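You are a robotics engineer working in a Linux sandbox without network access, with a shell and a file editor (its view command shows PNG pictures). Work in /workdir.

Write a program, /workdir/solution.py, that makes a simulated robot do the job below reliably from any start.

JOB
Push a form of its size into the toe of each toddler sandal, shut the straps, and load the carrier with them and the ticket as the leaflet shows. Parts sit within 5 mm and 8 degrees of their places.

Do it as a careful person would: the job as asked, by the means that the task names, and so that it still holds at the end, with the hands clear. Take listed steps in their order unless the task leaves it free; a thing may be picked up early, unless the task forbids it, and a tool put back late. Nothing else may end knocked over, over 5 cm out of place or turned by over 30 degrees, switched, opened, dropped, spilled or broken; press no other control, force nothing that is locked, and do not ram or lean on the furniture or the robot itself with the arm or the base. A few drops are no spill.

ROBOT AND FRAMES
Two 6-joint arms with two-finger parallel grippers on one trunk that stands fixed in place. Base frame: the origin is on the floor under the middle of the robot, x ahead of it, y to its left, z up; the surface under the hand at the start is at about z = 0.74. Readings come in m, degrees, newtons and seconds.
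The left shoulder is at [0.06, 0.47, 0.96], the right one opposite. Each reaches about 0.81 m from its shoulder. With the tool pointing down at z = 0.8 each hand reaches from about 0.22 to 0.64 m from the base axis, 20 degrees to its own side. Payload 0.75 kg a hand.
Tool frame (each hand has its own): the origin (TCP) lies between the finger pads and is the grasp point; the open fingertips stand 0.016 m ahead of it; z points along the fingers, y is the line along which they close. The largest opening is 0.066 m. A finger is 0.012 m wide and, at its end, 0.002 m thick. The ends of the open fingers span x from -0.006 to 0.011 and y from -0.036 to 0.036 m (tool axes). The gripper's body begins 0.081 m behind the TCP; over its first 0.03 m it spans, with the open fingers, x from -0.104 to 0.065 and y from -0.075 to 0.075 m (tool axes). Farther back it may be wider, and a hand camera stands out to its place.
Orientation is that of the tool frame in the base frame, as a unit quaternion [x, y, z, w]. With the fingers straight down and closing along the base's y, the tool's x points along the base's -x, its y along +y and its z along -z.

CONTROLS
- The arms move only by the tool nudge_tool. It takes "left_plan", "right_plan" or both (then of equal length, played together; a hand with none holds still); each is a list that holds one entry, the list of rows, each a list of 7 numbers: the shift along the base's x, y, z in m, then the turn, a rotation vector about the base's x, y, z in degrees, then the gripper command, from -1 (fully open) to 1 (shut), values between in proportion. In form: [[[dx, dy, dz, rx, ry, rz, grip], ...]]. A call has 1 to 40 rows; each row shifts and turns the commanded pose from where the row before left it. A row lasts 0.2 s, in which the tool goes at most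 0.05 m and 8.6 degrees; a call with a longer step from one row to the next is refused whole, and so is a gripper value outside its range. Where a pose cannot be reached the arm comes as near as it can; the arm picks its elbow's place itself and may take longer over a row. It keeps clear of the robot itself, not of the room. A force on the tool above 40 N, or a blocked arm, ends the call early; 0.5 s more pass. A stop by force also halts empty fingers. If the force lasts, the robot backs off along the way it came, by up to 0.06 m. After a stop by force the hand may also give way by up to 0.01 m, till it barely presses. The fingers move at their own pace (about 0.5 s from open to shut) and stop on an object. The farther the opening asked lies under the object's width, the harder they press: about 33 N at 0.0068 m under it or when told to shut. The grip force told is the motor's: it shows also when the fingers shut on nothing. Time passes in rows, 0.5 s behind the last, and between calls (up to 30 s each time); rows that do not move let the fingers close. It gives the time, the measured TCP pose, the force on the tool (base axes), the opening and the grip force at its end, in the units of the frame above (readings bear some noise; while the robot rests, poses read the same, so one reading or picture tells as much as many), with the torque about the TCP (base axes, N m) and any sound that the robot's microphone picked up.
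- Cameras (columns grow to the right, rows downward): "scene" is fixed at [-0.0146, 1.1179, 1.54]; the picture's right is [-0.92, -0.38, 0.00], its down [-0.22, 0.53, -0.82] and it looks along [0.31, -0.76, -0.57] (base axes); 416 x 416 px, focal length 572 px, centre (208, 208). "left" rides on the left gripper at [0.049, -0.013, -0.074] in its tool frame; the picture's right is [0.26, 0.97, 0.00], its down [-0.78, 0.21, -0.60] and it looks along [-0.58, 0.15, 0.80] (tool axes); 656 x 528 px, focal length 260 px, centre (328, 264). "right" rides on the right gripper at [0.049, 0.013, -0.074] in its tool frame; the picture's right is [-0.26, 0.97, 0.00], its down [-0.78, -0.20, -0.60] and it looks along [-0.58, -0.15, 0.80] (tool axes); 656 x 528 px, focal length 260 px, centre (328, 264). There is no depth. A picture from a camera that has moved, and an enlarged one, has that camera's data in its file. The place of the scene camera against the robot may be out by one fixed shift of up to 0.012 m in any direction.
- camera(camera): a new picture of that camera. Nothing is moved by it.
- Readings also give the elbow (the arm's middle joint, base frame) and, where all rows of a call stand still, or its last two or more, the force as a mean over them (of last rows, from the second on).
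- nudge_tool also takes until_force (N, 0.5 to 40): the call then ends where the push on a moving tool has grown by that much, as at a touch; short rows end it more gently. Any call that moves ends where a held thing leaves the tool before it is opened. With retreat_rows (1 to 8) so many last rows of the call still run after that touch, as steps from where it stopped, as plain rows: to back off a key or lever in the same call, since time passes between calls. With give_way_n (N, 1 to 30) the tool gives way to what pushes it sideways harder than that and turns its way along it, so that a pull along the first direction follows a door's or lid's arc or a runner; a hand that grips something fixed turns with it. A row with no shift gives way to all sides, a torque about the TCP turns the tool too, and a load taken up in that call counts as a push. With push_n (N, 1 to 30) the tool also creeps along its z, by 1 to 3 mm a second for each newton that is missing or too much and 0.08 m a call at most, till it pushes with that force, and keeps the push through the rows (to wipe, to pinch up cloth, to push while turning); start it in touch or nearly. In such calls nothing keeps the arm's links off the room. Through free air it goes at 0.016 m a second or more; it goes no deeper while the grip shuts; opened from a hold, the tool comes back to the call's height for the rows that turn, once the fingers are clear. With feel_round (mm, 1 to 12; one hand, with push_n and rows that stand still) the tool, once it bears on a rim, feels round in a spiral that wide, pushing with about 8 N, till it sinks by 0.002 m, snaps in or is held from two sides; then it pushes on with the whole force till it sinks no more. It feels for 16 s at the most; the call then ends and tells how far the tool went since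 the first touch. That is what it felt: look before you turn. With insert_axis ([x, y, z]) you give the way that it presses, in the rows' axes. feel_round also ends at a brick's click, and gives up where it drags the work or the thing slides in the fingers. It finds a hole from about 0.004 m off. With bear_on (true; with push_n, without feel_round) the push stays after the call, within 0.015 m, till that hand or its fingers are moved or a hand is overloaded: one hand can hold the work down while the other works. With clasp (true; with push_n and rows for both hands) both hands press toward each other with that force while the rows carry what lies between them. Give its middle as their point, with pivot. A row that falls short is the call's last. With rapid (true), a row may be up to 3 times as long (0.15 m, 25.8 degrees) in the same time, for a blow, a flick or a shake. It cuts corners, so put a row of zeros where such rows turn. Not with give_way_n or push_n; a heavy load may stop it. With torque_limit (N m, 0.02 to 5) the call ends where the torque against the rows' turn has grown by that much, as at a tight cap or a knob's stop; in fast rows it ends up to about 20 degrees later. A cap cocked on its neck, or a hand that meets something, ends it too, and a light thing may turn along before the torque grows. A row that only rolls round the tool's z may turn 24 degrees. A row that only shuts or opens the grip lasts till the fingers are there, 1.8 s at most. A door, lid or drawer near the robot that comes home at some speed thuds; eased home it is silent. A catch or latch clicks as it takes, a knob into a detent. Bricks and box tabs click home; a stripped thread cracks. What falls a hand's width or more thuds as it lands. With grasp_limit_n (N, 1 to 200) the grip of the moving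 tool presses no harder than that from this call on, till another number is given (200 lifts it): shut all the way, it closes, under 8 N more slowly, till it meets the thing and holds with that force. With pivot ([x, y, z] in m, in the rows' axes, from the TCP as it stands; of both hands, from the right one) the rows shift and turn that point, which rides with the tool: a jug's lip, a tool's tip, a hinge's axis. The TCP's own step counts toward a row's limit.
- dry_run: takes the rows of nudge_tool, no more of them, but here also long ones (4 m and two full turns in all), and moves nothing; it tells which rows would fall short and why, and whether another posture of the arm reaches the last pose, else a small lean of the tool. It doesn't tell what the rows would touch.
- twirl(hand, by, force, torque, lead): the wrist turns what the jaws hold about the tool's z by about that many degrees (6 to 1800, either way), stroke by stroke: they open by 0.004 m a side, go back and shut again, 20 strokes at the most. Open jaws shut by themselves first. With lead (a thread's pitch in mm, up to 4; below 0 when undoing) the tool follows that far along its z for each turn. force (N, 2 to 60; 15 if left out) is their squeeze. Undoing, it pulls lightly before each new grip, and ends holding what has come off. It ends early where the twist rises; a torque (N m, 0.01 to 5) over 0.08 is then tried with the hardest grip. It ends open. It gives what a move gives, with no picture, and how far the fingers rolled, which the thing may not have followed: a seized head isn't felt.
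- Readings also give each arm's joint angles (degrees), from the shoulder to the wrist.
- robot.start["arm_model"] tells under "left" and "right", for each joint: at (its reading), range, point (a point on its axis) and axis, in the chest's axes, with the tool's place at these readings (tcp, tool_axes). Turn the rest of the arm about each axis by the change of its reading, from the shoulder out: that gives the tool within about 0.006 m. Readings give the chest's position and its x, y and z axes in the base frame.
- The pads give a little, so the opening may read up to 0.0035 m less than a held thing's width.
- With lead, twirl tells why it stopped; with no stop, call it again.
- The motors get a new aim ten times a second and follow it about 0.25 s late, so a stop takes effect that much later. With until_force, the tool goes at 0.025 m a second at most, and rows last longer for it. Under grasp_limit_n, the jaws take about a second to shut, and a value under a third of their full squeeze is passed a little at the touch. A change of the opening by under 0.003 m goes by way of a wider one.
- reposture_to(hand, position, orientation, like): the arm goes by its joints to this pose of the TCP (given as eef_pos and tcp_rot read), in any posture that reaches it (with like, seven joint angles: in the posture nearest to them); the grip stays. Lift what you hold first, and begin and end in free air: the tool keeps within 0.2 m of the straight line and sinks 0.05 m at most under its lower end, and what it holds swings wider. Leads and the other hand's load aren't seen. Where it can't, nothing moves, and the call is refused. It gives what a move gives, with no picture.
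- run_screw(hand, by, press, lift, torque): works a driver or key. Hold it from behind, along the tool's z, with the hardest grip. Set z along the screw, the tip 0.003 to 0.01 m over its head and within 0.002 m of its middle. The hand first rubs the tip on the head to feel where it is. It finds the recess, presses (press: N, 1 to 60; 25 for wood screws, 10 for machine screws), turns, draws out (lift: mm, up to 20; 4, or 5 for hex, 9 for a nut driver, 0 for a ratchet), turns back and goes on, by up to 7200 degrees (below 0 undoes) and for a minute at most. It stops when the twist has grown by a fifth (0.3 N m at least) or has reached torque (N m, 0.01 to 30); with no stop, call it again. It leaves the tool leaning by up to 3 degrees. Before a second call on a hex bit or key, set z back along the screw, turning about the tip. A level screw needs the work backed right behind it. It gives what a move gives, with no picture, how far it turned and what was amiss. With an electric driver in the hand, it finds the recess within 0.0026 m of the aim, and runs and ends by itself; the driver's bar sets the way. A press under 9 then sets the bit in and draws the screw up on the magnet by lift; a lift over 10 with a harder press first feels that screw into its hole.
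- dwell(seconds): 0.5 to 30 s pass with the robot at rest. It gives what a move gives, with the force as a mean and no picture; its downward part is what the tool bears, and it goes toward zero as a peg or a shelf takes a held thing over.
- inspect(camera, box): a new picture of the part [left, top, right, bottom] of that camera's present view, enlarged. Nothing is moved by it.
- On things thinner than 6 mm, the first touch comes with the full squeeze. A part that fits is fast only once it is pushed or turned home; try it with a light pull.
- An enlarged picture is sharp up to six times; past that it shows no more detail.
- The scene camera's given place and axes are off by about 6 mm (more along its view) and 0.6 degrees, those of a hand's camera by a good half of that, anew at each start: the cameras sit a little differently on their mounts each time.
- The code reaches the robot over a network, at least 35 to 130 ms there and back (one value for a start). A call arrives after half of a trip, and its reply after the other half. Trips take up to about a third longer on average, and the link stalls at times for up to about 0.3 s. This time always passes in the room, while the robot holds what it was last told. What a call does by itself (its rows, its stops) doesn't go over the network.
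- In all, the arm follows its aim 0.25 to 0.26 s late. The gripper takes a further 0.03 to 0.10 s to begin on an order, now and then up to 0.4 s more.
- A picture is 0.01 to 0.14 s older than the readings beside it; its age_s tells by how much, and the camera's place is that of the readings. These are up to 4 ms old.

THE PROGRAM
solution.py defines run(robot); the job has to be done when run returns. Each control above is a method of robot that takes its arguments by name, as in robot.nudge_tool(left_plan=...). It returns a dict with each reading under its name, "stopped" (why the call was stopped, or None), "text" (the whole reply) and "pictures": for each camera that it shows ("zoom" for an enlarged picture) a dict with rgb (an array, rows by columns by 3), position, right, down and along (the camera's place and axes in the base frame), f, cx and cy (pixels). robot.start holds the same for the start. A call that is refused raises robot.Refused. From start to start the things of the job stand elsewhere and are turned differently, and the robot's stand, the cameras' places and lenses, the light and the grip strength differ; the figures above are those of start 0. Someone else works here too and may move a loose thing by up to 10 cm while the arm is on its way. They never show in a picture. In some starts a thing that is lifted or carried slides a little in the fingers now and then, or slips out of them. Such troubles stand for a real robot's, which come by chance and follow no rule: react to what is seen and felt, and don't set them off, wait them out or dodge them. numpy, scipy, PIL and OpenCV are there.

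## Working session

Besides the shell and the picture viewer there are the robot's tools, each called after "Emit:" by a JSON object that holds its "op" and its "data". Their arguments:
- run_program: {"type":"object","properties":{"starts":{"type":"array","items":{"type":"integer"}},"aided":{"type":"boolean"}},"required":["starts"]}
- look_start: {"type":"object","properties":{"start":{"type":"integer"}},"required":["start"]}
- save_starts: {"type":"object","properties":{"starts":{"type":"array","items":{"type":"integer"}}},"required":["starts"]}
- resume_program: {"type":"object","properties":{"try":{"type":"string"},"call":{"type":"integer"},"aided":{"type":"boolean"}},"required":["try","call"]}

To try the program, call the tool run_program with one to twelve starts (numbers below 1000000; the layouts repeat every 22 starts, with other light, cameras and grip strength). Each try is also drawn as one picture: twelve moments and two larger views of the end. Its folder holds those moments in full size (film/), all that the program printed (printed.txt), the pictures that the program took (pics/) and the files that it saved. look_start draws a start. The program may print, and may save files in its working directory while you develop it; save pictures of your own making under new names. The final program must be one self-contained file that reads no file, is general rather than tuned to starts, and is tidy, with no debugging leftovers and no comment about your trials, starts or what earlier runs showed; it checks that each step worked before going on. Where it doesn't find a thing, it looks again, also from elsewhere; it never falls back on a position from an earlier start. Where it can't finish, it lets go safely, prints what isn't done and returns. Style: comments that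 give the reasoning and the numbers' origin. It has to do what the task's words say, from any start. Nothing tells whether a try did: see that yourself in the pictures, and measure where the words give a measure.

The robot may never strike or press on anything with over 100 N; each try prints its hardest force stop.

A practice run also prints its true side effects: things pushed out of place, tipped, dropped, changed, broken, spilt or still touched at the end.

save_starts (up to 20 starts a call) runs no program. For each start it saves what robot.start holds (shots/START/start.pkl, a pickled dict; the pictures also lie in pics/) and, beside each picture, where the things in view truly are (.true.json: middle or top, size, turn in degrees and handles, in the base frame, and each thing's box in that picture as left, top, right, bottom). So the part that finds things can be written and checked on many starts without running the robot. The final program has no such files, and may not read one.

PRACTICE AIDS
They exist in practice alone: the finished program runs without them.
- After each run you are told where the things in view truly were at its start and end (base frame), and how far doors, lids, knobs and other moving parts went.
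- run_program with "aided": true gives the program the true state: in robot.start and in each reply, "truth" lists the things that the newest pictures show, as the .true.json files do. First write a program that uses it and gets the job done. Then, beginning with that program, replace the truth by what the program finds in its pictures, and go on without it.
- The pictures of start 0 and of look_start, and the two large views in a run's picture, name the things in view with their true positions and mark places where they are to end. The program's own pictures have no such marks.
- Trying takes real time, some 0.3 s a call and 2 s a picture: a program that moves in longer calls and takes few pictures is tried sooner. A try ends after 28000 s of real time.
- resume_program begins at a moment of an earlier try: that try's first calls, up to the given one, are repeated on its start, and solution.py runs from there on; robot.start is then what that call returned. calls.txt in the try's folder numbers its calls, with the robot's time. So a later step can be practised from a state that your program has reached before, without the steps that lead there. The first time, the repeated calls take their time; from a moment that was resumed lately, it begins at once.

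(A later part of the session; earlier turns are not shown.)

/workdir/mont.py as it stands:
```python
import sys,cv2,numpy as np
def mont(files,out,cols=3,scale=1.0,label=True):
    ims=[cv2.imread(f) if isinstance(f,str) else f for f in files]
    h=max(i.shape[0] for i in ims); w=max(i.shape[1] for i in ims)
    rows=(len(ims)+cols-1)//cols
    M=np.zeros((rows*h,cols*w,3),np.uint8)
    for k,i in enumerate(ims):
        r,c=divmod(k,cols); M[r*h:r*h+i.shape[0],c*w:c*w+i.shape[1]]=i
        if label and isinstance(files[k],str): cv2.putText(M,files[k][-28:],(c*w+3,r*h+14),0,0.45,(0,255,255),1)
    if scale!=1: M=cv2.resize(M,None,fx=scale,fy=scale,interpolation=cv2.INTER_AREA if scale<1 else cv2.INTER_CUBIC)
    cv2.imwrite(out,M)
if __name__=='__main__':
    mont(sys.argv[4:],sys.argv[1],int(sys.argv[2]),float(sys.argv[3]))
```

```bash
cd /workdir && cat dev/devlib.py dev/e9.py
```

```text
import pickle
np.set_printoptions(precision=4,suppress=True,linewidth=160)
LOG=[]
def shot(arm,tag='',box=None):
    r=arm.robot.camera(camera=arm.name) if box is None else arm.robot.inspect(camera=arm.name,box=[int(v) for v in box])
    pic=r['pictures'][arm.name if box is None else 'zoom']
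    v=View(arm,pic,tag=='cal'); LOG.append(dict(tag=tag,arm=arm.name,pic=pic,joints=v.joints,opening=arm.opening,pose=v.pose,errors=arm.errors.copy(),mount=arm.mount,truth=r.get('truth'))); v.truth=r.get('truth')
    return v
def save(**kw): pickle.dump(dict(log=LOG,**kw),open('log.pkl','wb'))
def show(arm,tag=''):
    P,G=arm.pose,arm.goal
    print(tag,arm.name[0],'t%.0f'%arm.reply['time'],P[:3,3].round(4),'err',((P[:3,3]-G[:3,3])*1e3).round(1),(log_rot(P[:3,:3]@G[:3,:3].T)/DEG).round(1),'F',arm.reply[arm.name+'_force'],'op',arm.opening,arm.reply[arm.name+'_gripper_force'],[l for l in arm.reply['text'].split('\n') if 'sound' in l or 'heard' in l])
def swing(arm,T,tol=None):
    q=arm.solve(T)
    if q is None: raise Failed('no ik')
    arm.follow(arm.joint_path(arm.wanted,q))
    if tol: arm.settle(tol)
def aim(arm,target,dist,R,pix=(0,-0.4)):
    M=arm.camera_mount(); ray=R@M[:3,:3]@unit(np.array([*pix,1.]))
    return frame(np.asarray(target)-dist*ray-R@M[:3,3],R)
def park(arm): swing(arm,frame((.27,.47*arm.side,1.0),pointing(0)))
def calib(robot,verbose=True):
    arms=[Arm(robot,'left'),Arm(robot,'right')]
    park(arms[1]); sight=[]; car=[]
    for arm in arms:
        s=arm.side
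        swing(arm,frame((.38,.12*s,1.06),pointing(0,-8*DEG)))
        v=shot(arm,'cal'); C=rough_carrier_pose(v)
        if car and abs(wrap(yaw_of(C)-yaw_of(car[0])))>np.pi/2: C=C@flat(0,0,np.pi,0)
        if not car:
            if abs(wrap(yaw_of(C)))>np.pi/2: C=C@flat(0,0,np.pi,0)
            car.append(C)
        f=fit_plate(v,C,(25,12,6,3,2)); sight.append((arm,v.joints,0,*f)); adjust(arms,sight,car)
        for hd,lean,side,dist in [(0,10,-20,.3),(-90,10,10,.3),(170,-30,0,.3),(90,-10,-25,.3),(-30,-15,0,.28)]:
            best=None
            for dh,dl,ds,dy in itertools.product((0,-20,20,-40,40),(0,10,-10,20,-20),(0,10,-10,20,-20),(0,.05,.1)):
                T=aim(arm,car[0][:3,3]+[0,dy*s,0],dist,pointing((hd+dh)*s*DEG,(lean+dl)*DEG,(side+ds)*s*DEG))
                if arm.solve(T,5*DEG) is not None and T[2,3]>.9 and T[0,3]<.62:
                    c=abs(dh)/2+abs(dl)+abs(ds)+dy*100
                    if best is None or c<best[0]: best=(c,T)
            if best is None: print('no view'); continue
            swing(arm,best[1]); v=shot(arm,'cal'); f=fit_plate(v,car[0],(30,15,8,4,2))
            if f is None: print('no fit'); continue
            pre=gap(car[0]@f[0],v.pose)
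            sight.append((arm,v.joints,0,*f)); m=adjust(arms,sight,car)
            if verbose: print(arm.name,(v.joints/DEG).round(0),'pre',round(pre[0]*1e3,1),round(pre[1]/DEG,2),m.round(1))
        if verbose: print((arm.errors/np.r_[[DEG]*6,[MM]*3,[DEG]*3,[MM]*3,[DEG]*2]).round(2))
        park(arm)
    print('carrier',car[0][:3,3],yaw_of(car[0])/DEG)
    return arms,sight,car
def zoomshot(arm,target,radius,tag=''):
    cam=arm.camera_pose(arm.joints); X=apply(inv(cam),np.asarray(target)); c=X[:2]/X[2]*260+[328,264]
    h=max(radius/X[2]*260*1.15,44); w=h*656/528
    w=min(w,328);h=min(h,264); c=np.clip(c,[w,h],[656-w,528-h])
    return shot(arm,tag,[c[0]-w,c[1]-h,c[0]+w,c[1]+h])
def orbit(arm,target,az,el,dist,zmin=.865):
    d=np.array([np.cos(el)*np.cos(az),np.cos(el)*np.sin(az),np.sin(el)]); cam=np.asarray(target)+dist*d; M=arm.camera_mount(); best=None
    for hd,lean,side in itertools.product(range(-180,180,15),range(-40,61,10),range(-40,41,10)):
        R=pointing(hd*DEG,lean*DEG,side*DEG); X=(R@M[:3,:3]).T@-d
        if X[2]<.5: continue
        u,v=X[:2]/X[2]
        if not(abs(u)<.5 and -.62<v<-.5): continue
        T=frame(cam-R@M[:3,3],R)
        if T[2,3]<zmin or T[0,3]>.68: continue
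        if apply(T,np.array(list(itertools.product((-.104,.065),(-.075,.075),(-.081,-.15)))))[:,2].min()<zmin-.02: continue
        q=arm.solve(T,3*DEG)
        if q is None: continue
        c=abs(lean)+abs(side)+abs(u)*40+np.abs(q-arm.wanted).sum()/DEG*.05
        if best is None or c<best[0]: best=(c,T)
    return None if best is None else best[1]
def hop(arm,T,z=.93):
    G=arm.goal
    if G[2,3]<z:
        U=raised(G,z-G[2,3])
        if arm.solve(U) is not None: arm.move(U,step=.03)
    U=raised(T,max(z-T[2,3],0))
    if arm.solve(U) is None: U=T
    swing(arm,U)
    if U is not T: arm.move(T,step=.03)
def true_things(robot):
    return robot.start['truth']
_take=Arm.take_reading
def take(self,reply):
    _take(self,reply)
    odd=[l for l in reply['text'].split('\n') if not l.startswith(('time','left_','right_','chest','left joints','right joints','truth')) and 'stops so far' not in l]
    if odd: print('  NOTE t%.0f'%reply['time'],str(odd)[:200])
Arm.take_reading=take
_follow=Arm.follow
def follow(self,path,free=True,**kw):
    _follow(self,path,free,**kw)
    d,a=gap(self.pose,self.goal)
    if d>.012 and free: print('  OFF %.1f mm %.1f deg'%(d*1e3,a/DEG),(self.wanted/DEG).round(0))
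    if d>.04: raise Failed('off')
Arm.follow=follow

def cached_calib(robot,start):
    import os
    f=f'/workdir/tmp/cal{start}.pkl'
    if os.path.exists(f):
        arms=[Arm(robot,'left'),Arm(robot,'right')]; E,car=pickle.load(open(f,'rb'))
        for a,(e,w) in zip(arms,E): a.errors=e; a.whites=w; park(a)
        return arms,car
    arms,sight,car=calib(robot,True); pickle.dump(([(a.errors,a.whites) for a in arms],car),open('cal.pkl','wb')); return arms,car
def ps(T): return '(%.1f %.1f %.1f | y%.1f p%.1f r%.1f)'%(*(T[:3,3]*1e3),*Rotation.from_matrix(T[:3,:3]).as_euler('ZYX',degrees=True))
def mark(T,parts): LOG[-1].setdefault('ov',[]).extend([apply(T,p) for p in parts])
def scene(robot,box,tag='scene'):
    r=robot.inspect(camera='scene',box=box); LOG.append(dict(tag=tag,arm='scene',pic=r['pictures']['zoom'],pose=stated_camera_pose(r['pictures']['zoom'])))
def scene_at(robot,P,rad,tag='scene'):
    p=robot.start['pictures']['scene']; X=apply(inv(stated_camera_pose(p)),np.asarray(P)); c=X[:2]/X[2]*p['f']+[p['cx'],p['cy']]; h=rad/X[2]*p['f']
    scene(robot,[int(v) for v in (c[0]-h,c[1]-h,c[0]+h,c[1]+h)],tag)
def pos(x,y,z): return np.array([x,y,z])*MM
class Counting:
    def __init__(s,robot,n=0): s.__dict__.update(r=robot,n=n,start=robot.start,Refused=robot.Refused)
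    def __getattr__(s,k):
        if k.startswith('__'): raise AttributeError(k)
        f=getattr(s.r,k)
        def g(*a,**kw):
            s.n+=1; return f(*a,**kw)
        return g
class _P(pickle.Pickler):
    def persistent_id(s,o):
        if isinstance(o,Counting): return 'robot'
        if isinstance(o,type) and globals().get(o.__name__) is o and o.__module__==Arm.__module__: return 'c:'+o.__name__
        if callable(o) and getattr(o,'__globals__',None) is globals() and o.__name__ in globals(): return 'c:'+o.__name__
def checkpoint(robot,state,tag=''):
    with open(f'ck{robot.n}.pkl','wb') as f: _P(f).dump(state)
    print('CHECKPOINT',robot.n,tag)
def restore(robot,run,n):
    class U(pickle.Unpickler):
        def persistent_load(s,k): return robot if k=='robot' else globals()[k[2:]]
    robot.n=n; robot.start=pickle.load(open(f"/workdir/shots/{int(run.split('start')[1])%22}/start.pkl",'rb')); return U(open(f'/workdir/runs/{run}/ck{n}.pkl','rb')).load()
def locate(arm,parts,T,colours,rad,tag,hid=lambda T:[],freedom=ON_TABLE):
    v=zoomshot(arm,apply(T,pos(0,0,20)),rad,tag); T2,sh,ln=fit_outline([v],parts,T,colours,(10,5,3,2),hiding=hid(T),freedom=freedom); mark(T2,parts); print(tag,ps(T),ps(T2),round(sh,2),ln); return T2
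def inhand(arm,tag,T,parts,col,hid=lambda T:[],fr=np.r_[[.004]*3,[.1]*3]):
    v=shot(arm,tag); T2,sh,ln=fit_outline([v],parts,T,col,(8,5,3,2),freedom=fr,about=v.tool,hiding=hid(T)); mark(T2,parts); print(tag,'rel',ps(inv(T)@T2),'abs',ps(T2),round(sh,2),round(ln,3)); return inv(T2)@v.tool
def tip_pose(p,R): return frame(np.asarray(p)-16*MM*R[:,2],R)
def wall_grasp(size,side,lean,back=False,x=-2.6,depth=19):
    p=COLLAR(side*x)*SCALE[size]
    return tip_pose(p*MM-[0,0,(depth-3)*MM],pointing(side*18.5*DEG+(np.pi if back else 0),lean))
def tr(v,*names):
    for t in v.truth or []:
        if any(n in t['name'] for n in names): print('      T',t['name'],t['centre'],{k:t[k] for k in t if k not in('name','centre','size','box','foot_top_z')})
def run(robot):
  robot=Counting(robot)
  try:
    arms,_,car=calib(robot,False); L,R=arms; C=car[0]
    size,foot=21,1; parts=sandal_parts(size,foot); col=(SANDAL_COLOUR[size],is_ground); k=SCALE[size]
    S=flat(.5266,-.3455,106.8*DEG)
    pocket=C@frame(pos(-20.2,-58,7))
    G=wall_grasp(size,-1,20*DEG); R.set_opening(.026)
    hop(R,raised(S@G,.08)); R.move(raised(S@G,.02)); R.settle(.001); R.move(S@G,step=.006,tolerance=.0008); show(R,'at')
    R.set_opening(0); R.move(raised(S@G,.1),step=.015)
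    swing(R,raised(pocket@G,.07)); R.move(raised(pocket@G,.012),step=.012,tolerance=.0008); show(R,'low')
    R.move(raised(pocket@G,-.002),step=.004,free=False); show(R,'down')
    R.set_opening(.024); R.move(raised(R.goal,.1),step=.015)
    F=flat(.3576,-.2043,111*DEG); fp=form_parts(size); fcol=(is_dark,lambda c:brightness(c)>.4)
    hop(L,orbit(L,pocket[:3,3],110*DEG,35*DEG,.36)); look=lambda t:zoomshot(L,apply(pocket,pos(0,0,30)),.09,t)
    G=tip_pose(pos(0*k,0,5),pointing(0,30*DEG)); R.set_opening(.06,grasp_limit_n=8)
    hop(R,raised(F@G,.07)); R.move(raised(F@G,.02),tolerance=.001); R.move(F@G,step=.006,tolerance=.0008); show(R,'at')
    R.set_opening(0); R.move(raised(F@G,.12),step=.015); show(R,'up')
    at=lambda nose,e:pocket@frame(pos((nose-37.5)*k,0,FOOTBED*k+e))@G
    swing(R,at(15,70)); R.move(at(16,38),tolerance=.001)
    for nose,e in (18,22),(26,12),(35,3),(38,0):
        R.move(at(nose,e),step=.004,free=False); show(R,'in')
    R.set_opening(R.opening+.008)
    R.move(at(25,14),at(14,30),at(10,70),step=.008); tr(look('out'),'yellow left','small')
    R.set_opening(.014,grasp_limit_n=200)
    P=lambda x,y,z,l=25:pocket@tip_pose(pos(x*k,y*k,z*k),pointing(0,l*DEG))
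    R.move(P(-56,0,70),P(-48,0,39),step=.008,tolerance=.001); look('push0')
    for x in (-20,-8,-4,0,3,6,9):
        R.move(P(x,0,39),step=.004,free=False); show(R,'push%d'%x)
        if x in(0,3,6,9): tr(look('push%d'%x),'small')
    R.move(P(-20,0,42),P(-30,0,100),step=.008); tr(shot(R,'pushed'),'yellow left','small')
    R.set_opening(0)
    checkpoint(robot,(arms,C,pocket),'pushed')
    R.move(P(9,-92,105),step=.015); R.move(P(9,-92,70),step=.008,tolerance=.001); look('s0')
    for y in (-70,-50,-30,-10,5):
        R.move(P(9,y,70),step=.005,free=False); show(R,'strap%d'%y); tr(look('s%d'%y),'yellow left toddler sandal strap')
    for z in (66,63,60,57,54):
        R.move(P(9,5,z),step=.003,free=False); show(R,'press%d'%z); tr(look('p%d'%z),'yellow left toddler sandal strap')
    R.move(P(9,5,120)); tr(look('shut'),'yellow left','small'); shot(R,'shut')
    checkpoint(robot,(arms,C,pocket),'shut')
    Tk=flat(.6876,-.2508,-35*DEG); G=frame(pos(0,0,70),pointing(10*DEG,50*DEG)); H=C@frame(pos(89.3,-111.3,4))
    look=lambda t:zoomshot(L,apply(H,pos(0,0,40)),.07,t)
    R.set_opening(.066,grasp_limit_n=12); back=lambda T,d:T@frame((0,0,-d))
    hop(R,back(Tk@G,.06)); R.move(back(Tk@G,.025),tolerance=.001); shot(R,'t0'); R.move(Tk@G,step=.006,tolerance=.0008); show(R,'t at')
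    R.set_opening(0); show(R,'t shut'); shot(R,'t1'); R.move(raised(Tk@G,.025),step=.005); R.move(raised(Tk@G,.07)); show(R,'t up'); tr(shot(R,'t2'),'ticket')
    R.move(raised(H@G,.07),step=.015); R.move(raised(H@G,.022),step=.008,tolerance=.0006); show(R,'t over'); tr(shot(R,'t3'),'ticket'); look('t3')
    for h in .012,.005,0,-.003:
        R.move(raised(H@G,h),step=.003,free=False); show(R,'t in')
    tr(shot(R,'t4'),'ticket'); R.set_opening(.066); R.move(back(R.goal,.05),step=.008); tr(shot(R,'t5'),'ticket','carrier')
    R.move(raised(R.goal,.06)); park(R); L.set_opening(0)
    E=lambda y:C@tip_pose(pos(0,y,5),pointing(0,10*DEG))
    hop(L,raised(E(222),.05)); L.move(E(222),tolerance=.001)
    for y in 208,200,190: L.move(E(y),step=.003,free=False); show(L,'carrier')
    L.move(raised(E(215),.08))
  finally: save()
```

```bash
cd /workdir && cat dev/lay.py dev/fr4.py dev/vw.py dev/sh.py dev/fr3.py; cat shots/0/pics/000_scene.true.json | head -150; ls shots/0 shots/0/pics
```

```text
from fr4 import *
import json,glob
def layout(st):
    th={}
    for f in glob.glob(f'/workdir/shots/{st}/pics/*.true.json'):
        for t in json.load(open(f))['things']: th[(t['name'],tuple(t['centre']))]=t
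    out={}
    for (n,_),t in sorted(th.items()):
        if 'yaw' not in t: continue
        T=flat(t['centre'][0],t['centre'][1],(t['yaw']+90)*DEG)
        if 'toddler sandal' in n and 'strap' not in n: T=T@frame(pos(7*(1 if 'pink' in n else .895),0,0))
        out.setdefault(n,[]).append(T)
    return out
POCK={'24L':(-12,157.5,1),'24R':(-12,45.5,1),'21L':(-20.2,-58,.895),'21R':(-20.2,-158.5,.895)}
if __name__=='__main__':
  for st in range(22):
    Y=layout(st); C=Y['sandal carrier'][0]; A=[mkarm('left',st),mkarm('right',st)]
    def minlean(T,p,hd=0):
        r=''
        for a in A:
            ok=[l for l in range(-40,91,5) if a.solve(T@tip_pose(p,pointing(hd,l*DEG))) is not None]
            r+=a.name[0].upper()+('%3d'%min(ok) if ok else '  -')+' '
        return r
    hd=0 if abs(yaw_of(C))<1.5 else np.pi
    print('%2d'%st,A[0].shoulder.round(3),' | '.join(n+' '+minlean(C@frame(pos(x,y,7)),pos(0,0,18),hd) for n,(x,y,k) in POCK.items()),'| hold',minlean(C,pos(88.7,-111,70),hd),'| tick',minlean(Y['lot ticket'][0],pos(0,0,65)))
from fr3 import *
class Rb: pass
def mkarm(name,st=8):
    r=Rb(); r.start=pickle.load(open(f'/workdir/shots/{st%22}/start.pkl','rb')); return Arm(r,name)
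def jac(A,q):
    T=A.ideal_pose(q); J=np.zeros((6,6))
    for j in range(6):
        e=np.zeros(6); e[j]=1e-5; U=A.ideal_pose(q+e); J[:3,j]=(U[:3,3]-T[:3,3])/1e-5; J[3:,j]=log_rot(U[:3,:3]@T[:3,:3].T)/1e-5
    return J
if __name__=='__main__':
  P=[]
  for run,st in ('016_start8',8),('016_start1',1):
    D=load(run)['D']
    for arm in 'left','right':
        A=mkarm(arm,st); E=[d for d in D if d['arm']==arm]
        lag=np.array([d['cmd'][-1]-d['q'] for d in E])/DEG; dq=np.array([d['q']-d['q0'] for d in E])/DEG; ld=np.array([d['load'] for d in E])
        tau=np.array([jac(A,d['q']).T@np.r_[d['F'],d['M']] for d in E])
        err=np.array([np.r_[(A.ideal_pose(d['q'])[:3,3]-A.ideal_pose(d['wanted'])[:3,3])*1e3,log_rot(A.ideal_pose(d['q'])[:3,:3]@A.ideal_pose(d['wanted'])[:3,:3].T)/DEG] for d in E])
        if arm=='left':
          for j in range(6):
            up=dq[:,j]>.15; dn=dq[:,j]<-.15; st_=~up&~dn
            P.append((f'{run} {arm} j{j} tau vs lag',[(lag[m,j],tau[m,j],c) for m,c in((up,(0,0,255)),(dn,(255,0,0)),(st_,(150,150,150)))]))
          for j in range(6): P.append((f'err {j}',[(np.arange(len(err)),err[:,j],(0,0,0))]))
        print(err.std(0),[round(np.corrcoef(err[1:,j],err[:-1,j])[0,1],2) for j in range(6)])
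  plot(P)
import sys; sys.path.insert(0,'/workdir/dev'); sys.path.insert(0,'/workdir')
from lib import *
from mont import mont
def load(run): return pickle.load(open(f'/workdir/runs/{run}/log.pkl','rb'))
def upright(l,img=None):
    img=l['pic']['rgb'][...,::-1].copy() if img is None else img
    R=l['pose'][:3,:3]; p=l['pic']; h,w=img.shape[:2]
    ray=R@unit(np.array([(w/2-p['cx'])/p['f'],(h/2-p['cy'])/p['f'],1]))
    x=unit(np.cross(ray,[0,0,1.])); y=np.cross(ray,x)
    K=np.array([[p['f'],0,p['cx']],[0,p['f'],p['cy']],[0,0,1]]); f2=p['f']/(R.T@ray)[2]**1.5
    K2=np.array([[f2,0,w/2],[0,f2,h/2],[0,0,1]])
    out=cv2.warpPerspective(img,K2@np.array([x,y,ray])@R@np.linalg.inv(K),(w,h),flags=cv2.INTER_CUBIC)
    cv2.putText(out,l['tag'],(5,22),0,.8,(0,255,255),2); return out
if __name__=='__main__':
    L=load(sys.argv[1])['log']; S=[l for l in L if any(l['tag'].startswith(t) for t in sys.argv[4:])]
    mont([upright(l) for l in S],'/workdir/tmp/m.png',int(sys.argv[2]),float(sys.argv[3])); print(len(S))
def projl(l,P):
    X=apply(inv(l['pose']),P); p=l['pic']; return X[...,:2]/X[...,2:]*p['f']+[p['cx'],p['cy']]
def rectify(l,T,ax,level,ur,vr,res=.25,grid=10,gamma=1):
    "ax: two axis indices of T's frame for image right and up; level: third coordinate (mm)"
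    u,v=np.meshgrid(np.arange(ur[0],ur[1],res)+res/2,np.arange(vr[1],vr[0],-res)-res/2)
    P=np.zeros(u.shape+(3,))+level; P[...,ax[0]]=u; P[...,ax[1]]=v
    uv=projl(l,apply(T,P*MM)).astype(np.float32)-.5
    im=cv2.remap(l['pic']['rgb'][...,::-1].copy(),uv[...,0],uv[...,1],cv2.INTER_CUBIC)
    im=(255*(im/255.)**gamma).astype(np.uint8)
    if grid:
        ov=im.copy()
        for a in range(int(np.ceil(ur[0]/grid))*grid,int(ur[1]),grid):
            x=int(round((a-ur[0])/res)); cv2.line(ov,(x,0),(x,9999),(0,255,0) if a else (255,255,0),1)
            if a%(2*grid)==0: cv2.putText(im,str(a),(x+1,12),0,.4,(0,0,255),1);cv2.putText(ov,str(a),(x+1,12),0,.4,(0,0,255),1)
        for a in range(int(np.ceil(vr[0]/grid))*grid,int(vr[1]),grid):
            y=int(round((vr[1]-a)/res)); cv2.line(ov,(0,y),(9999,y),(0,255,0) if a else (255,255,0),1)
            if a%(2*grid)==0: cv2.putText(im,str(a),(1,y-1),0,.4,(0,0,255),1);cv2.putText(ov,str(a),(1,y-1),0,.4,(0,0,255),1)
        im=cv2.addWeighted(im,.7,ov,.3,0)
    return im
def hcat(ims,out='/workdir/tmp/m.png'):
    h=max(i.shape[0] for i in ims); r=np.hstack([np.pad(i,((0,h-i.shape[0]),(0,6),(0,0))) for i in ims])
    if out: cv2.imwrite(out,r)
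    return r
def vcat(ims,out='/workdir/tmp/m.png'):
    w=max(i.shape[1] for i in ims); r=np.vstack([np.pad(i,((0,6),(0,w-i.shape[1]),(0,0))) for i in ims])
    if out: cv2.imwrite(out,r)
    return r
from vw import *
import glob
def lastrun(): return sorted(glob.glob('/workdir/runs/[0-9]*'))[-1].split('/')[-1]
def draw(l,g=1):
    im=(255*(l['pic']['rgb'][...,::-1]/255)**g).astype(np.uint8)
    for P in l.get('ov',[]): cv2.polylines(im,[(cv2.convexHull(projl(l,P).astype(np.float32)).clip(-3000,3000)*16-8).astype(np.int32)],True,(0,255,0),1,cv2.LINE_AA,4)
    if l['arm']=='scene': im=cv2.resize(im,(528,528)); im=np.pad(im,((0,0),(0,128),(0,0)))
    cv2.putText(im,l['tag'],(5,22),0,.8,(0,255,255),2); return im
if __name__=='__main__':
    run=lastrun() if sys.argv[1]=='-' else sys.argv[1]
    L=load(run)['log']; S=[l for l in L if (any(l['tag'].startswith(t) for t in sys.argv[4:]) if sys.argv[4:] else l['tag']!='cal')]
    mont([draw(l,.8) for l in S],'/workdir/tmp/m.png',int(sys.argv[2]),float(sys.argv[3])); print(run,len(S))
from vw import *
def plot(panels,out='/workdir/tmp/m.png',cols=6,W=300,H=260):
    ims=[]
    for title,sets in panels:
        im=np.full((H,W,3),255,np.uint8); X=np.concatenate([s[0] for s in sets]); Y=np.concatenate([s[1] for s in sets])
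        x0,x1,y0,y1=X.min()-1e-6,X.max()+1e-6,Y.min()-1e-6,Y.max()+1e-6
        f=lambda x,y:(int(30+(x-x0)/(x1-x0)*(W-40)),int(H-20-(y-y0)/(y1-y0)*(H-45)))
        if y0<0<y1: cv2.line(im,f(x0,0),f(x1,0),(200,200,200))
        if x0<0<x1: cv2.line(im,f(0,y0),f(0,y1),(200,200,200))
        for x,y,c in sets:
            for a,b in zip(x,y): cv2.circle(im,f(a,b),2,c,-1)
        for t,p in [(title,(35,12)),('%.2f'%y1,(0,28)),('%.2f'%y0,(0,H-20)),('%.2f'%x0,(25,H-5)),('%.2f'%x1,(W-45,H-5))]: cv2.putText(im,t,p,0,.4,(0,0,0))
        ims.append(im)
    mont(ims,out,cols)
if __name__=='__main__':
  P=[]
  for run in '016_start8','016_start1':
    D=load(run)['D']
    for arm in 'left','right':
        E=[d for d in D if d['arm']==arm]
        lag=np.array([d['cmd'][-1]-d['q'] for d in E])/DEG; dq=np.array([d['q']-d['q0'] for d in E])/DEG; ld=np.array([d['load'] for d in E]); sl=np.array([d['slack'] for d in E])
        for j in range(6):
            x=ld[:,j] if j in(1,2,3,4) else np.clip(dq[:,j],-5,5)
            big=np.abs(dq[:,j])>6; up=(dq[:,j]>.15)&~big; dn=(dq[:,j]<-.15)&~big; st=np.abs(dq[:,j])<=.15
            P.append((f'{run} {arm} j{j}',[(x[m],lag[m,j],c) for m,c in((up,(0,0,255)),(dn,(255,0,0)),(st,(150,150,150)),(big&(dq[:,j]>0),(0,160,255)),(big&(dq[:,j]<0),(200,200,0)))]))
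  plot(P)
{"time_s": 0.0, "things": [{"name": "sandal carrier", "centre": [0.554, 0.085, 0.754], "size": [0.42, 0.216, 0.029], "yaw": -90.0, "tilt": 0, "foot_top_z": [0.74, 0.769], "box": [74, 146, 228, 256]}, {"name": "pink left toddler sandal", "centre": [0.39, -0.281, 0.77], "size": [0.076, 0.177, 0.059], "yaw": -10.0, "tilt": 0, "foot_top_z": [0.74, 0.799], "box": [243, 115, 285, 156]}, {"name": "large toe form", "centre": [0.307, 0.271, 0.757], "size": [0.052, 0.075, 0.035], "yaw": 121.0, "tilt": 0, "foot_top_z": [0.74, 0.775], "box": [204, 254, 240, 276]}, {"name": "pink right toddler sandal", "centre": [0.514, 0.456, 0.77], "size": [0.076, 0.177, 0.059], "yaw": -176.0, "tilt": 0, "foot_top_z": [0.74, 0.799], "box": [60, 257, 119, 324]}, {"name": "large toe form", "centre": [0.349, -0.017, 0.757], "size": [0.052, 0.075, 0.035], "yaw": 155.0, "tilt": 0, "foot_top_z": [0.74, 0.775], "box": [236, 182, 262, 200]}, {"name": "yellow left toddler sandal", "centre": [0.562, -0.236, 0.767], "size": [0.068, 0.158, 0.053], "yaw": 8.0, "tilt": 0, "foot_top_z": [0.74, 0.793], "box": [189, 113, 218, 151]}, {"name": "small toe form", "centre": [0.358, 0.087, 0.756], "size": [0.047, 0.067, 0.031], "yaw": 38.0, "tilt": 0, "foot_top_z": [0.74, 0.771], "box": [220, 196, 241, 223]}, {"name": "yellow right toddler sandal", "centre": [0.353, 0.456, 0.767], "size": [0.068, 0.158, 0.053], "yaw": 149.0, "tilt": 0, "foot_top_z": [0.74, 0.793], "box": [124, 287, 201, 340]}, {"name": "small toe form", "centre": [0.346, -0.131, 0.756], "size": [0.047, 0.067, 0.031], "yaw": 69.0, "tilt": 0, "foot_top_z": [0.74, 0.771], "box": [253, 156, 276, 177]}, {"name": "lot ticket", "centre": [0.741, -0.185, 0.785], "size": [0.054, 0.002, 0.075], "yaw": -58.0, "tilt": 0, "foot_top_z": [0.748, 0.823], "box":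 [140, 106, 143, 132]}, {"name": "pink left toddler sandal strap", "centre": [0.455, -0.278, 0.797], "handles": [[0.445, -0.276, 0.835]], "moves": "turns", "axis": [0.18, 0.98, 0.0], "pivot": [0.426, -0.281, 0.761], "now": 95.1, "shut_open": [0.0, 125.0], "box": [240, 109, 254, 136]}, {"name": "yellow right toddler sandal strap", "centre": [0.394, 0.415, 0.79], "handles": [[0.387, 0.42, 0.825]], "moves": "turns", "axis": [0.52, 0.85, 0.0], "pivot": [0.377, 0.435, 0.759], "now": 95.1, "shut_open": [0.0, 125.0], "box": [144, 267, 165, 303]}, {"name": "yellow left toddler sandal strap", "centre": [0.616, -0.214, 0.791], "handles": [[0.607, -0.215, 0.825]], "moves": "turns", "axis": [-0.14, 0.99, 0.0], "pivot": [0.592, -0.225, 0.759], "now": 95.0, "shut_open": [0.0, 125.0], "box": [180, 113, 192, 135]}, {"name": "pink right toddler sandal strap", "centre": [0.578, 0.446, 0.796], "handles": [[0.568, 0.445, 0.835]], "moves": "turns", "axis": [-0.08, 1.0, 0.0], "pivot": [0.549, 0.452, 0.761], "now": 95.1, "shut_open": [0.0, 125.0], "box": [51, 247, 80, 284]}]}shots/0:
pics
start.pkl

shots/0/pics:
000_left.json
000_left.png
000_left.true.json
000_right.json
000_right.png
000_right.true.json
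000_scene.json
000_scene.png
000_scene.true.json
```

View /workdir/start0/pics/000_scene.png

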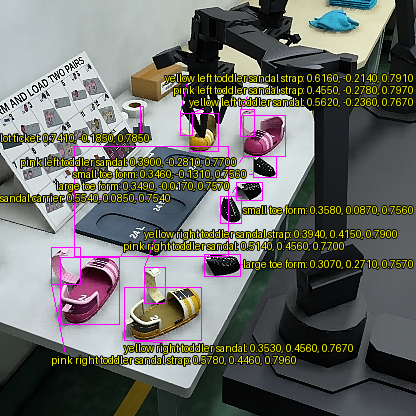

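```bash
cd /workdir && ls tmp | head -80; ls runs/002_start1/pics runs/004_start0/pics | head -80
```

```text
L8.pkl
cal8.pkl
m.png
m1.png
runs/002_start1/pics:
000_left.json
000_left.png
000_right.json
000_right.png
000_scene.json
000_scene.png

runs/004_start0/pics:
000_left.json
000_left.png
000_right.json
000_right.png
000_scene.json
000_scene.png
001_zoom.json
001_zoom.png
002_zoom.json
002_zoom.png
003_zoom.json
003_zoom.png
004_zoom.json
004_zoom.png
005_zoom.json
005_zoom.png
006_zoom.json
006_zoom.png
```

```bash
cd /workdir && python3 -c "
import cv2,glob
from mont import mont
ims=[cv2.imread(f) for f in sorted(glob.glob('runs/004_start0/pics/*zoom.png'))]
print([i.shape for i in ims])
ims=[cv2.resize(i,(600,600)) for i in ims]
mont(ims,'tmp/m.png',3,1)
"
```

```text
[(416, 416, 3), (528, 656, 3), (416, 416, 3), (416, 416, 3), (416, 416, 3), (528, 656, 3)]
```

View /workdir/tmp/m.png

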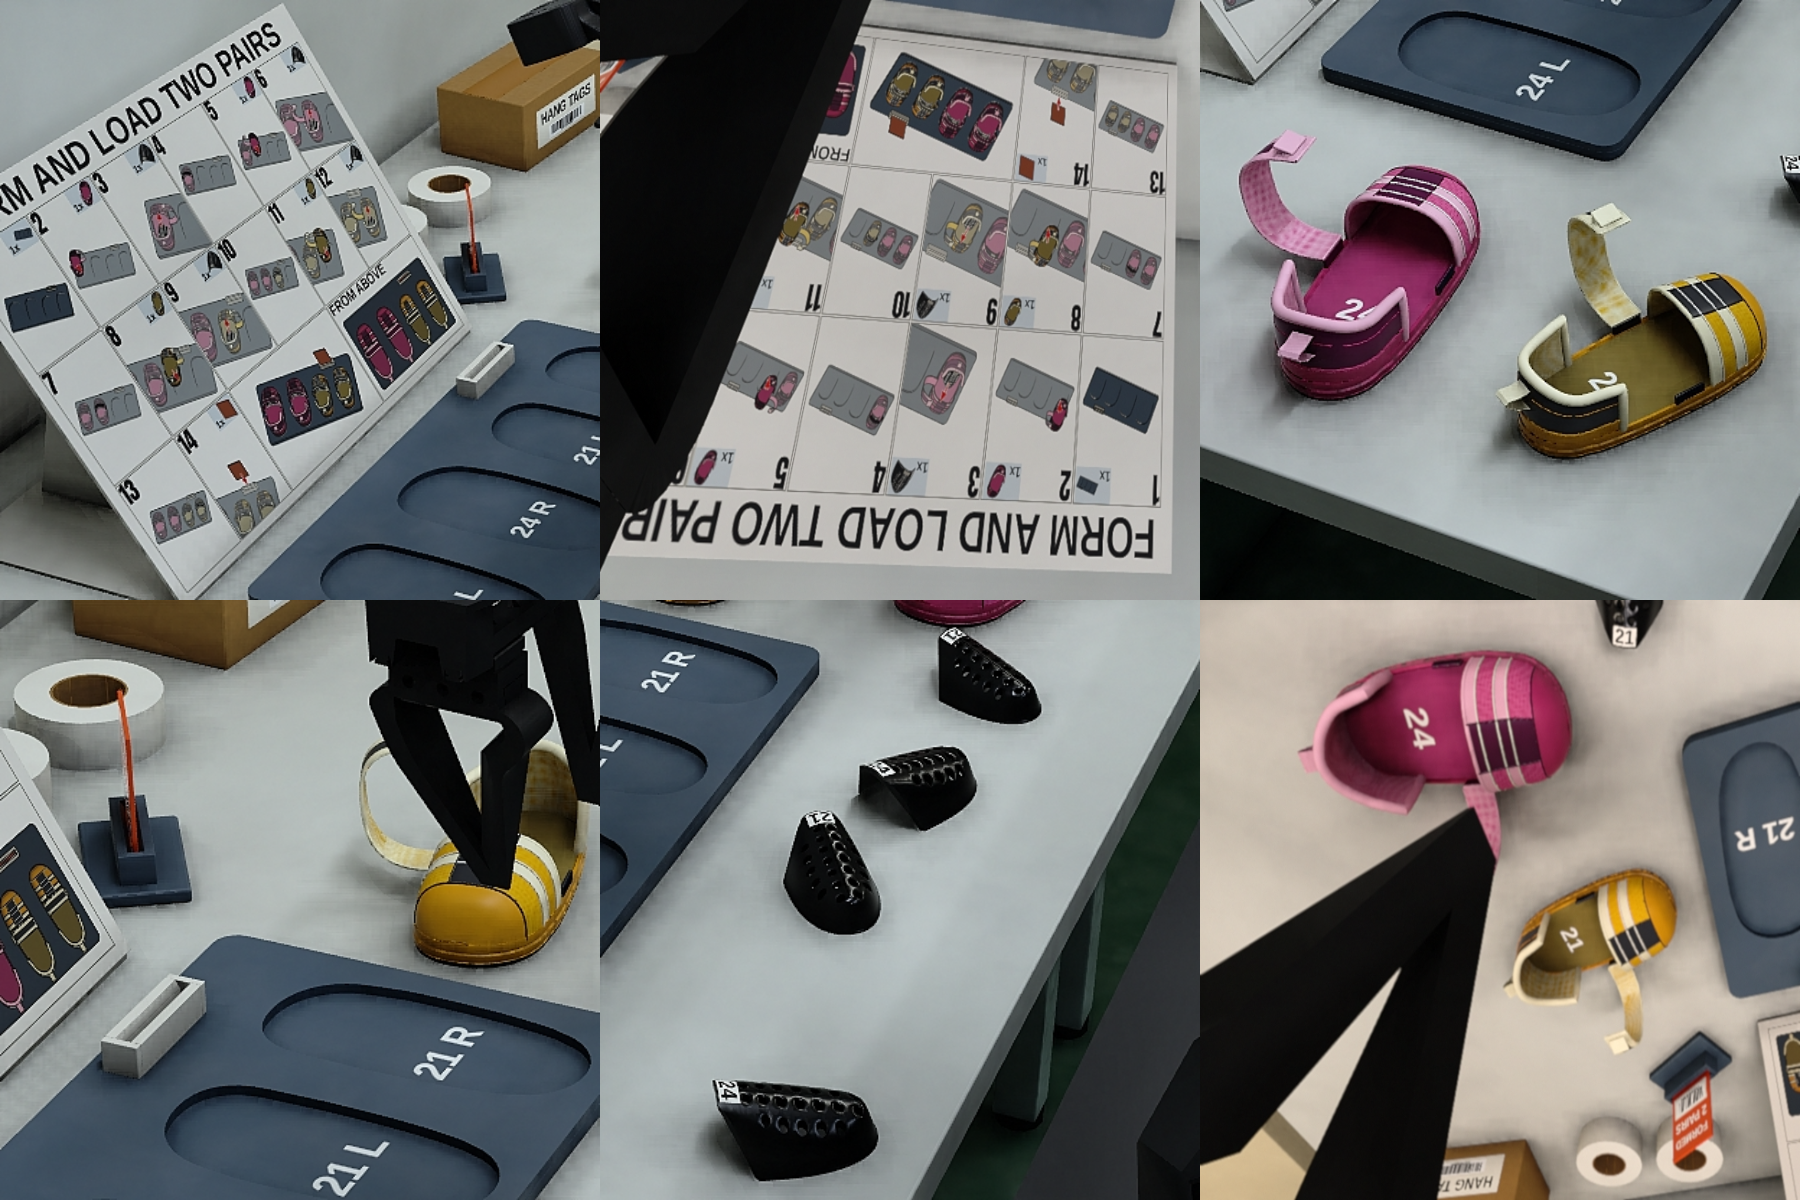

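```bash
cd /workdir && cut -c1-190 runs/019_start30/printed.txt | grep -v "strap" | head -90
```

```text
carrier [0.5281 0.0264 0.74  ] 1.4353961716209558
at r t129 [ 0.5647 -0.3823  0.78  ] err [-0.1  0.4 -0.1] [0.1 0.2 0.2] F [-14.9, -1.0, 2.9] op 0.0262 0.1 []
low r t146 [ 0.4632 -0.059   0.7998] err [-0.3  0.   0.7] [-0.1  0.1  0.1] F [2.8, 3.4, -3.4] op 0.0043 33.3 []
down r t147 [ 0.4622 -0.0601  0.7866] err [-1.3 -1.   1.5] [-0.  -0.1  0.1] F [-5.1, -6.2, 5.8] op 0.0043 33.3 []
at r t184 [ 0.3616 -0.2115  0.7596] err [1.2 0.3 0.8] [ 0.2 -0.2 -0.1] F [7.8, 0.5, 8.9] op 0.0609 0.8 []
up r t188 [ 0.3624 -0.2121  0.8778] err [ 1.9 -0.4 -1. ] [ 0.1  0.  -0.2] F [0.8, 0.5, -6.9] op 0.0463 5.8 []
in r t205 [ 0.4852 -0.0328  0.8022] err [ 1.2 -0.1  3.1] [ 0.2 -0.3 -0.3] F [-7.0, -7.8, 4.1] op 0.0463 6.3 []
in r t207 [ 0.4908 -0.0295  0.7956] err [-0.3  3.1  6.5] [ 0.5 -0.6 -0. ] F [-9.7, -11.3, 6.9] op 0.0461 6.0 []
in r t208 [ 0.4972 -0.0286  0.7862] err [-2.   3.8  6.2] [ 0.3 -0.5  0.2] F [-11.4, -10.8, 7.5] op 0.0461 5.9 []
in r t209 [ 0.501  -0.0271  0.7855] err [-0.8  5.2  8.4] [ 0.4 -0.7  0.3] F [-16.0, -14.2, 9.0] op 0.0461 5.8 []
      T yellow left toddler sandal [0.507, -0.033, 0.777] {'yaw': -83.0, 'tilt': 4}
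      T small toe form [0.311, 0.048, 0.756] {'yaw': 176.0, 'tilt': 0}
      T small toe form [0.505, -0.036, 0.778] {'yaw': -81.0, 'tilt': 4}
push-20 r t226 [ 0.4858 -0.0328  0.7963] err [ 1.  -0.2 -0.1] [-0.2 -0.1 -0.2] F [-12.5, -14.9, 2.9] op 0.0141 0.2 []
push-8 r t227 [ 0.495  -0.0337  0.7972] err [-0.5 -1.3  0.8] [-0.2 -0.1 -0.3] F [-10.3, -10.9, 3.2] op 0.0141 0.0 []
push-4 r t228 [ 0.499  -0.0327  0.7965] err [-0.  -0.4  0.1] [-0.3 -0.1  0.2] F [-14.7, -15.3, 3.6] op 0.0142 0.0 []
push0 r t229 [ 0.5022 -0.0331  0.7964] err [-0.4 -0.9 -0.1] [-0.2 -0.1  0.1] F [-13.9, -15.9, 3.3] op 0.0141 0.0 []
      T small toe form [0.311, 0.048, 0.756] {'yaw': 176.0, 'tilt': 0}
      T small toe form [0.543, -0.03, 0.778] {'yaw': -80.0, 'tilt': 5}
push3 r t230 [ 0.5053 -0.0322  0.7963] err [-0.   0.  -0.1] [-0.3 -0.   0.1] F [-14.0, -15.7, 3.0] op 0.0141 0.6 []
      T small toe form [0.311, 0.048, 0.756] {'yaw': 176.0, 'tilt': 0}
      T small toe form [0.546, -0.029, 0.778] {'yaw': -80.0, 'tilt': 4}
push6 r t231 [ 0.5079 -0.0326  0.7967] err [-0.1 -0.5  0.3] [-0.4  0.   0. ] F [-14.3, -15.2, 1.6] op 0.0141 0.0 []
      T small toe form [0.311, 0.048, 0.756] {'yaw': 176.0, 'tilt': 0}
      T small toe form [0.549, -0.029, 0.778] {'yaw': -80.0, 'tilt': 4}
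push9 r t232 [ 0.5084 -0.0315  0.7967] err [-2.3  0.5  0.3] [-0.1  0.   0. ] F [-15.5, -15.9, 4.4] op 0.0144 0.7 []
      T small toe form [0.311, 0.048, 0.756] {'yaw': 176.0, 'tilt': 0}
      T small toe form [0.55, -0.029, 0.778] {'yaw': -80.0, 'tilt': 5}
      T yellow left toddler sandal [0.508, -0.033, 0.777] {'yaw': -83.0, 'tilt': 4}
      T small toe form [0.311, 0.048, 0.756] {'yaw': 176.0, 'tilt': 0}
      T small toe form [0.549, -0.029, 0.778] {'yaw': -81.0, 'tilt': 4}
CHECKPOINT 113 pushed
  NOTE t249 ['heard: click']
press66 r t250 [ 0.5101 -0.0277  0.824 ] err [-0.4 -0.1  3.4] [-0.1 -0.3  0.2] F [2.4, 4.2, 8.9] op 0.0 25.4 []
press63 r t251 [ 0.5105 -0.0276  0.824 ] err [-0.1 -0.   6.1] [ 0.1 -0.3 -0.1] F [-15.9, -17.0, 5.7] op 0.0 25.2 []
press60 r t252 [ 0.5117 -0.0268  0.8239] err [1.1 0.8 8.7] [ 0.4 -0.6 -0. ] F [-8.5, -6.6, 9.2] op 0.0 25.2 []
press57 r t253 [ 0.512  -0.0265  0.8239] err [ 1.5  1.1 11.3] [ 0.5 -0.7  0. ] F [-13.0, -13.0, 9.6] op 0.0 25.6 []
press54 r t254 [ 0.5128 -0.0255  0.8238] err [ 2.2  2.  14. ] [ 0.6 -0.9 -0. ] F [-13.0, -14.1, 12.4] op 0.0 25.1 []
      T yellow left toddler sandal [0.513, -0.02, 0.777] {'yaw': -84.0, 'tilt': 4}
      T small toe form [0.311, 0.048, 0.756] {'yaw': 176.0, 'tilt': 0}
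      T small toe form [0.555, -0.017, 0.779] {'yaw': -82.0, 'tilt': 4}
CHECKPOINT 139 shut
t at r t274 [ 0.6875 -0.2503  0.8101] err [-0.1  0.5  0.1] [-0.2  0.   0.2] F [-17.3, -10.2, 4.0] op 0.0658 0.0 []
t shut r t276 [ 0.6874 -0.2497  0.8103] err [-0.2  1.1  0.3] [-0. -0. -0.] F [-10.9, -6.6, 4.4] op 0.0518 9.7 []
t up r t280 [ 0.6894 -0.2494  0.8807] err [1.8 1.4 0.7] [-0.1 -0.3  0.2] F [-1.1, -1.0, -6.3] op 0.0518 9.4 []
      T lot ticket [0.692, -0.25, 0.856] {'yaw': -126.0, 'tilt': 1}
      T ticket stand [0.689, -0.251, 0.752] {'yaw': -126.0, 'tilt': 0}
t over r t291 [ 0.6211 -0.0819  0.8371] err [0.9 0.7 1.1] [ 0.1 -0.1  0.2] F [14.0, 13.0, -8.0] op 0.0518 9.8 []
      T lot ticket [0.623, -0.082, 0.812] {'yaw': -89.0, 'tilt': 0}
      T ticket stand [0.689, -0.251, 0.752] {'yaw': -126.0, 'tilt': 0}
t in r t293 [ 0.6212 -0.081   0.8309] err [1.  1.6 4.9] [ 0.6 -0.4 -0. ] F [-4.6, -3.8, 6.6] op 0.0517 9.9 []
t in r t295 [ 0.6224 -0.0806  0.8307] err [ 2.2  2.  11.7] [ 0.4 -0.8  0.1] F [-10.5, -8.4, 10.3] op 0.0517 10.1 []
t in r t296 [ 0.6236 -0.0801  0.8301] err [ 3.3  2.5 16.1] [ 0.5 -1.4  0.4] F [-8.0, -5.9, 10.9] op 0.0517 9.7 []
t in r t297 [ 0.6248 -0.08    0.8301] err [ 4.6  2.6 19.1] [ 0.7 -1.6  0.5] F [-8.9, -8.0, 12.9] op 0.0517 10.1 []
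      T lot ticket [0.627, -0.08, 0.806] {'yaw': -89.0, 'tilt': 3}
      T ticket stand [0.689, -0.251, 0.752] {'yaw': -126.0, 'tilt': 0}
      T sandal carrier [0.537, 0.037, 0.754] {'yaw': -88.0, 'tilt': 0}
      T lot ticket [0.663, -0.078, 0.759] {'yaw': -89.0, 'tilt': 118}
      T ticket stand [0.689, -0.251, 0.752] {'yaw': -126.0, 'tilt': 0}
carrier l t333 [0.524  0.24   0.7634] err [3.8 5.7 2.7] [ 0.1 -0.2  0.6] F [-13.8, 10.6, 5.3] op 0.0 26.1 []
carrier l t334 [0.5244 0.2336 0.7636] err [4.1 7.3 2.9] [ 0.2 -0.2  0.6] F [-13.4, 12.9, 6.5] op 0.0 25.7 []
carrier l t336 [0.5253 0.2223 0.7646] err [4.7 6.1 3.9] [ 0.2 -0.5  0.6] F [-14.4, 11.3, 8.1] op 0.0 25.1 []
```

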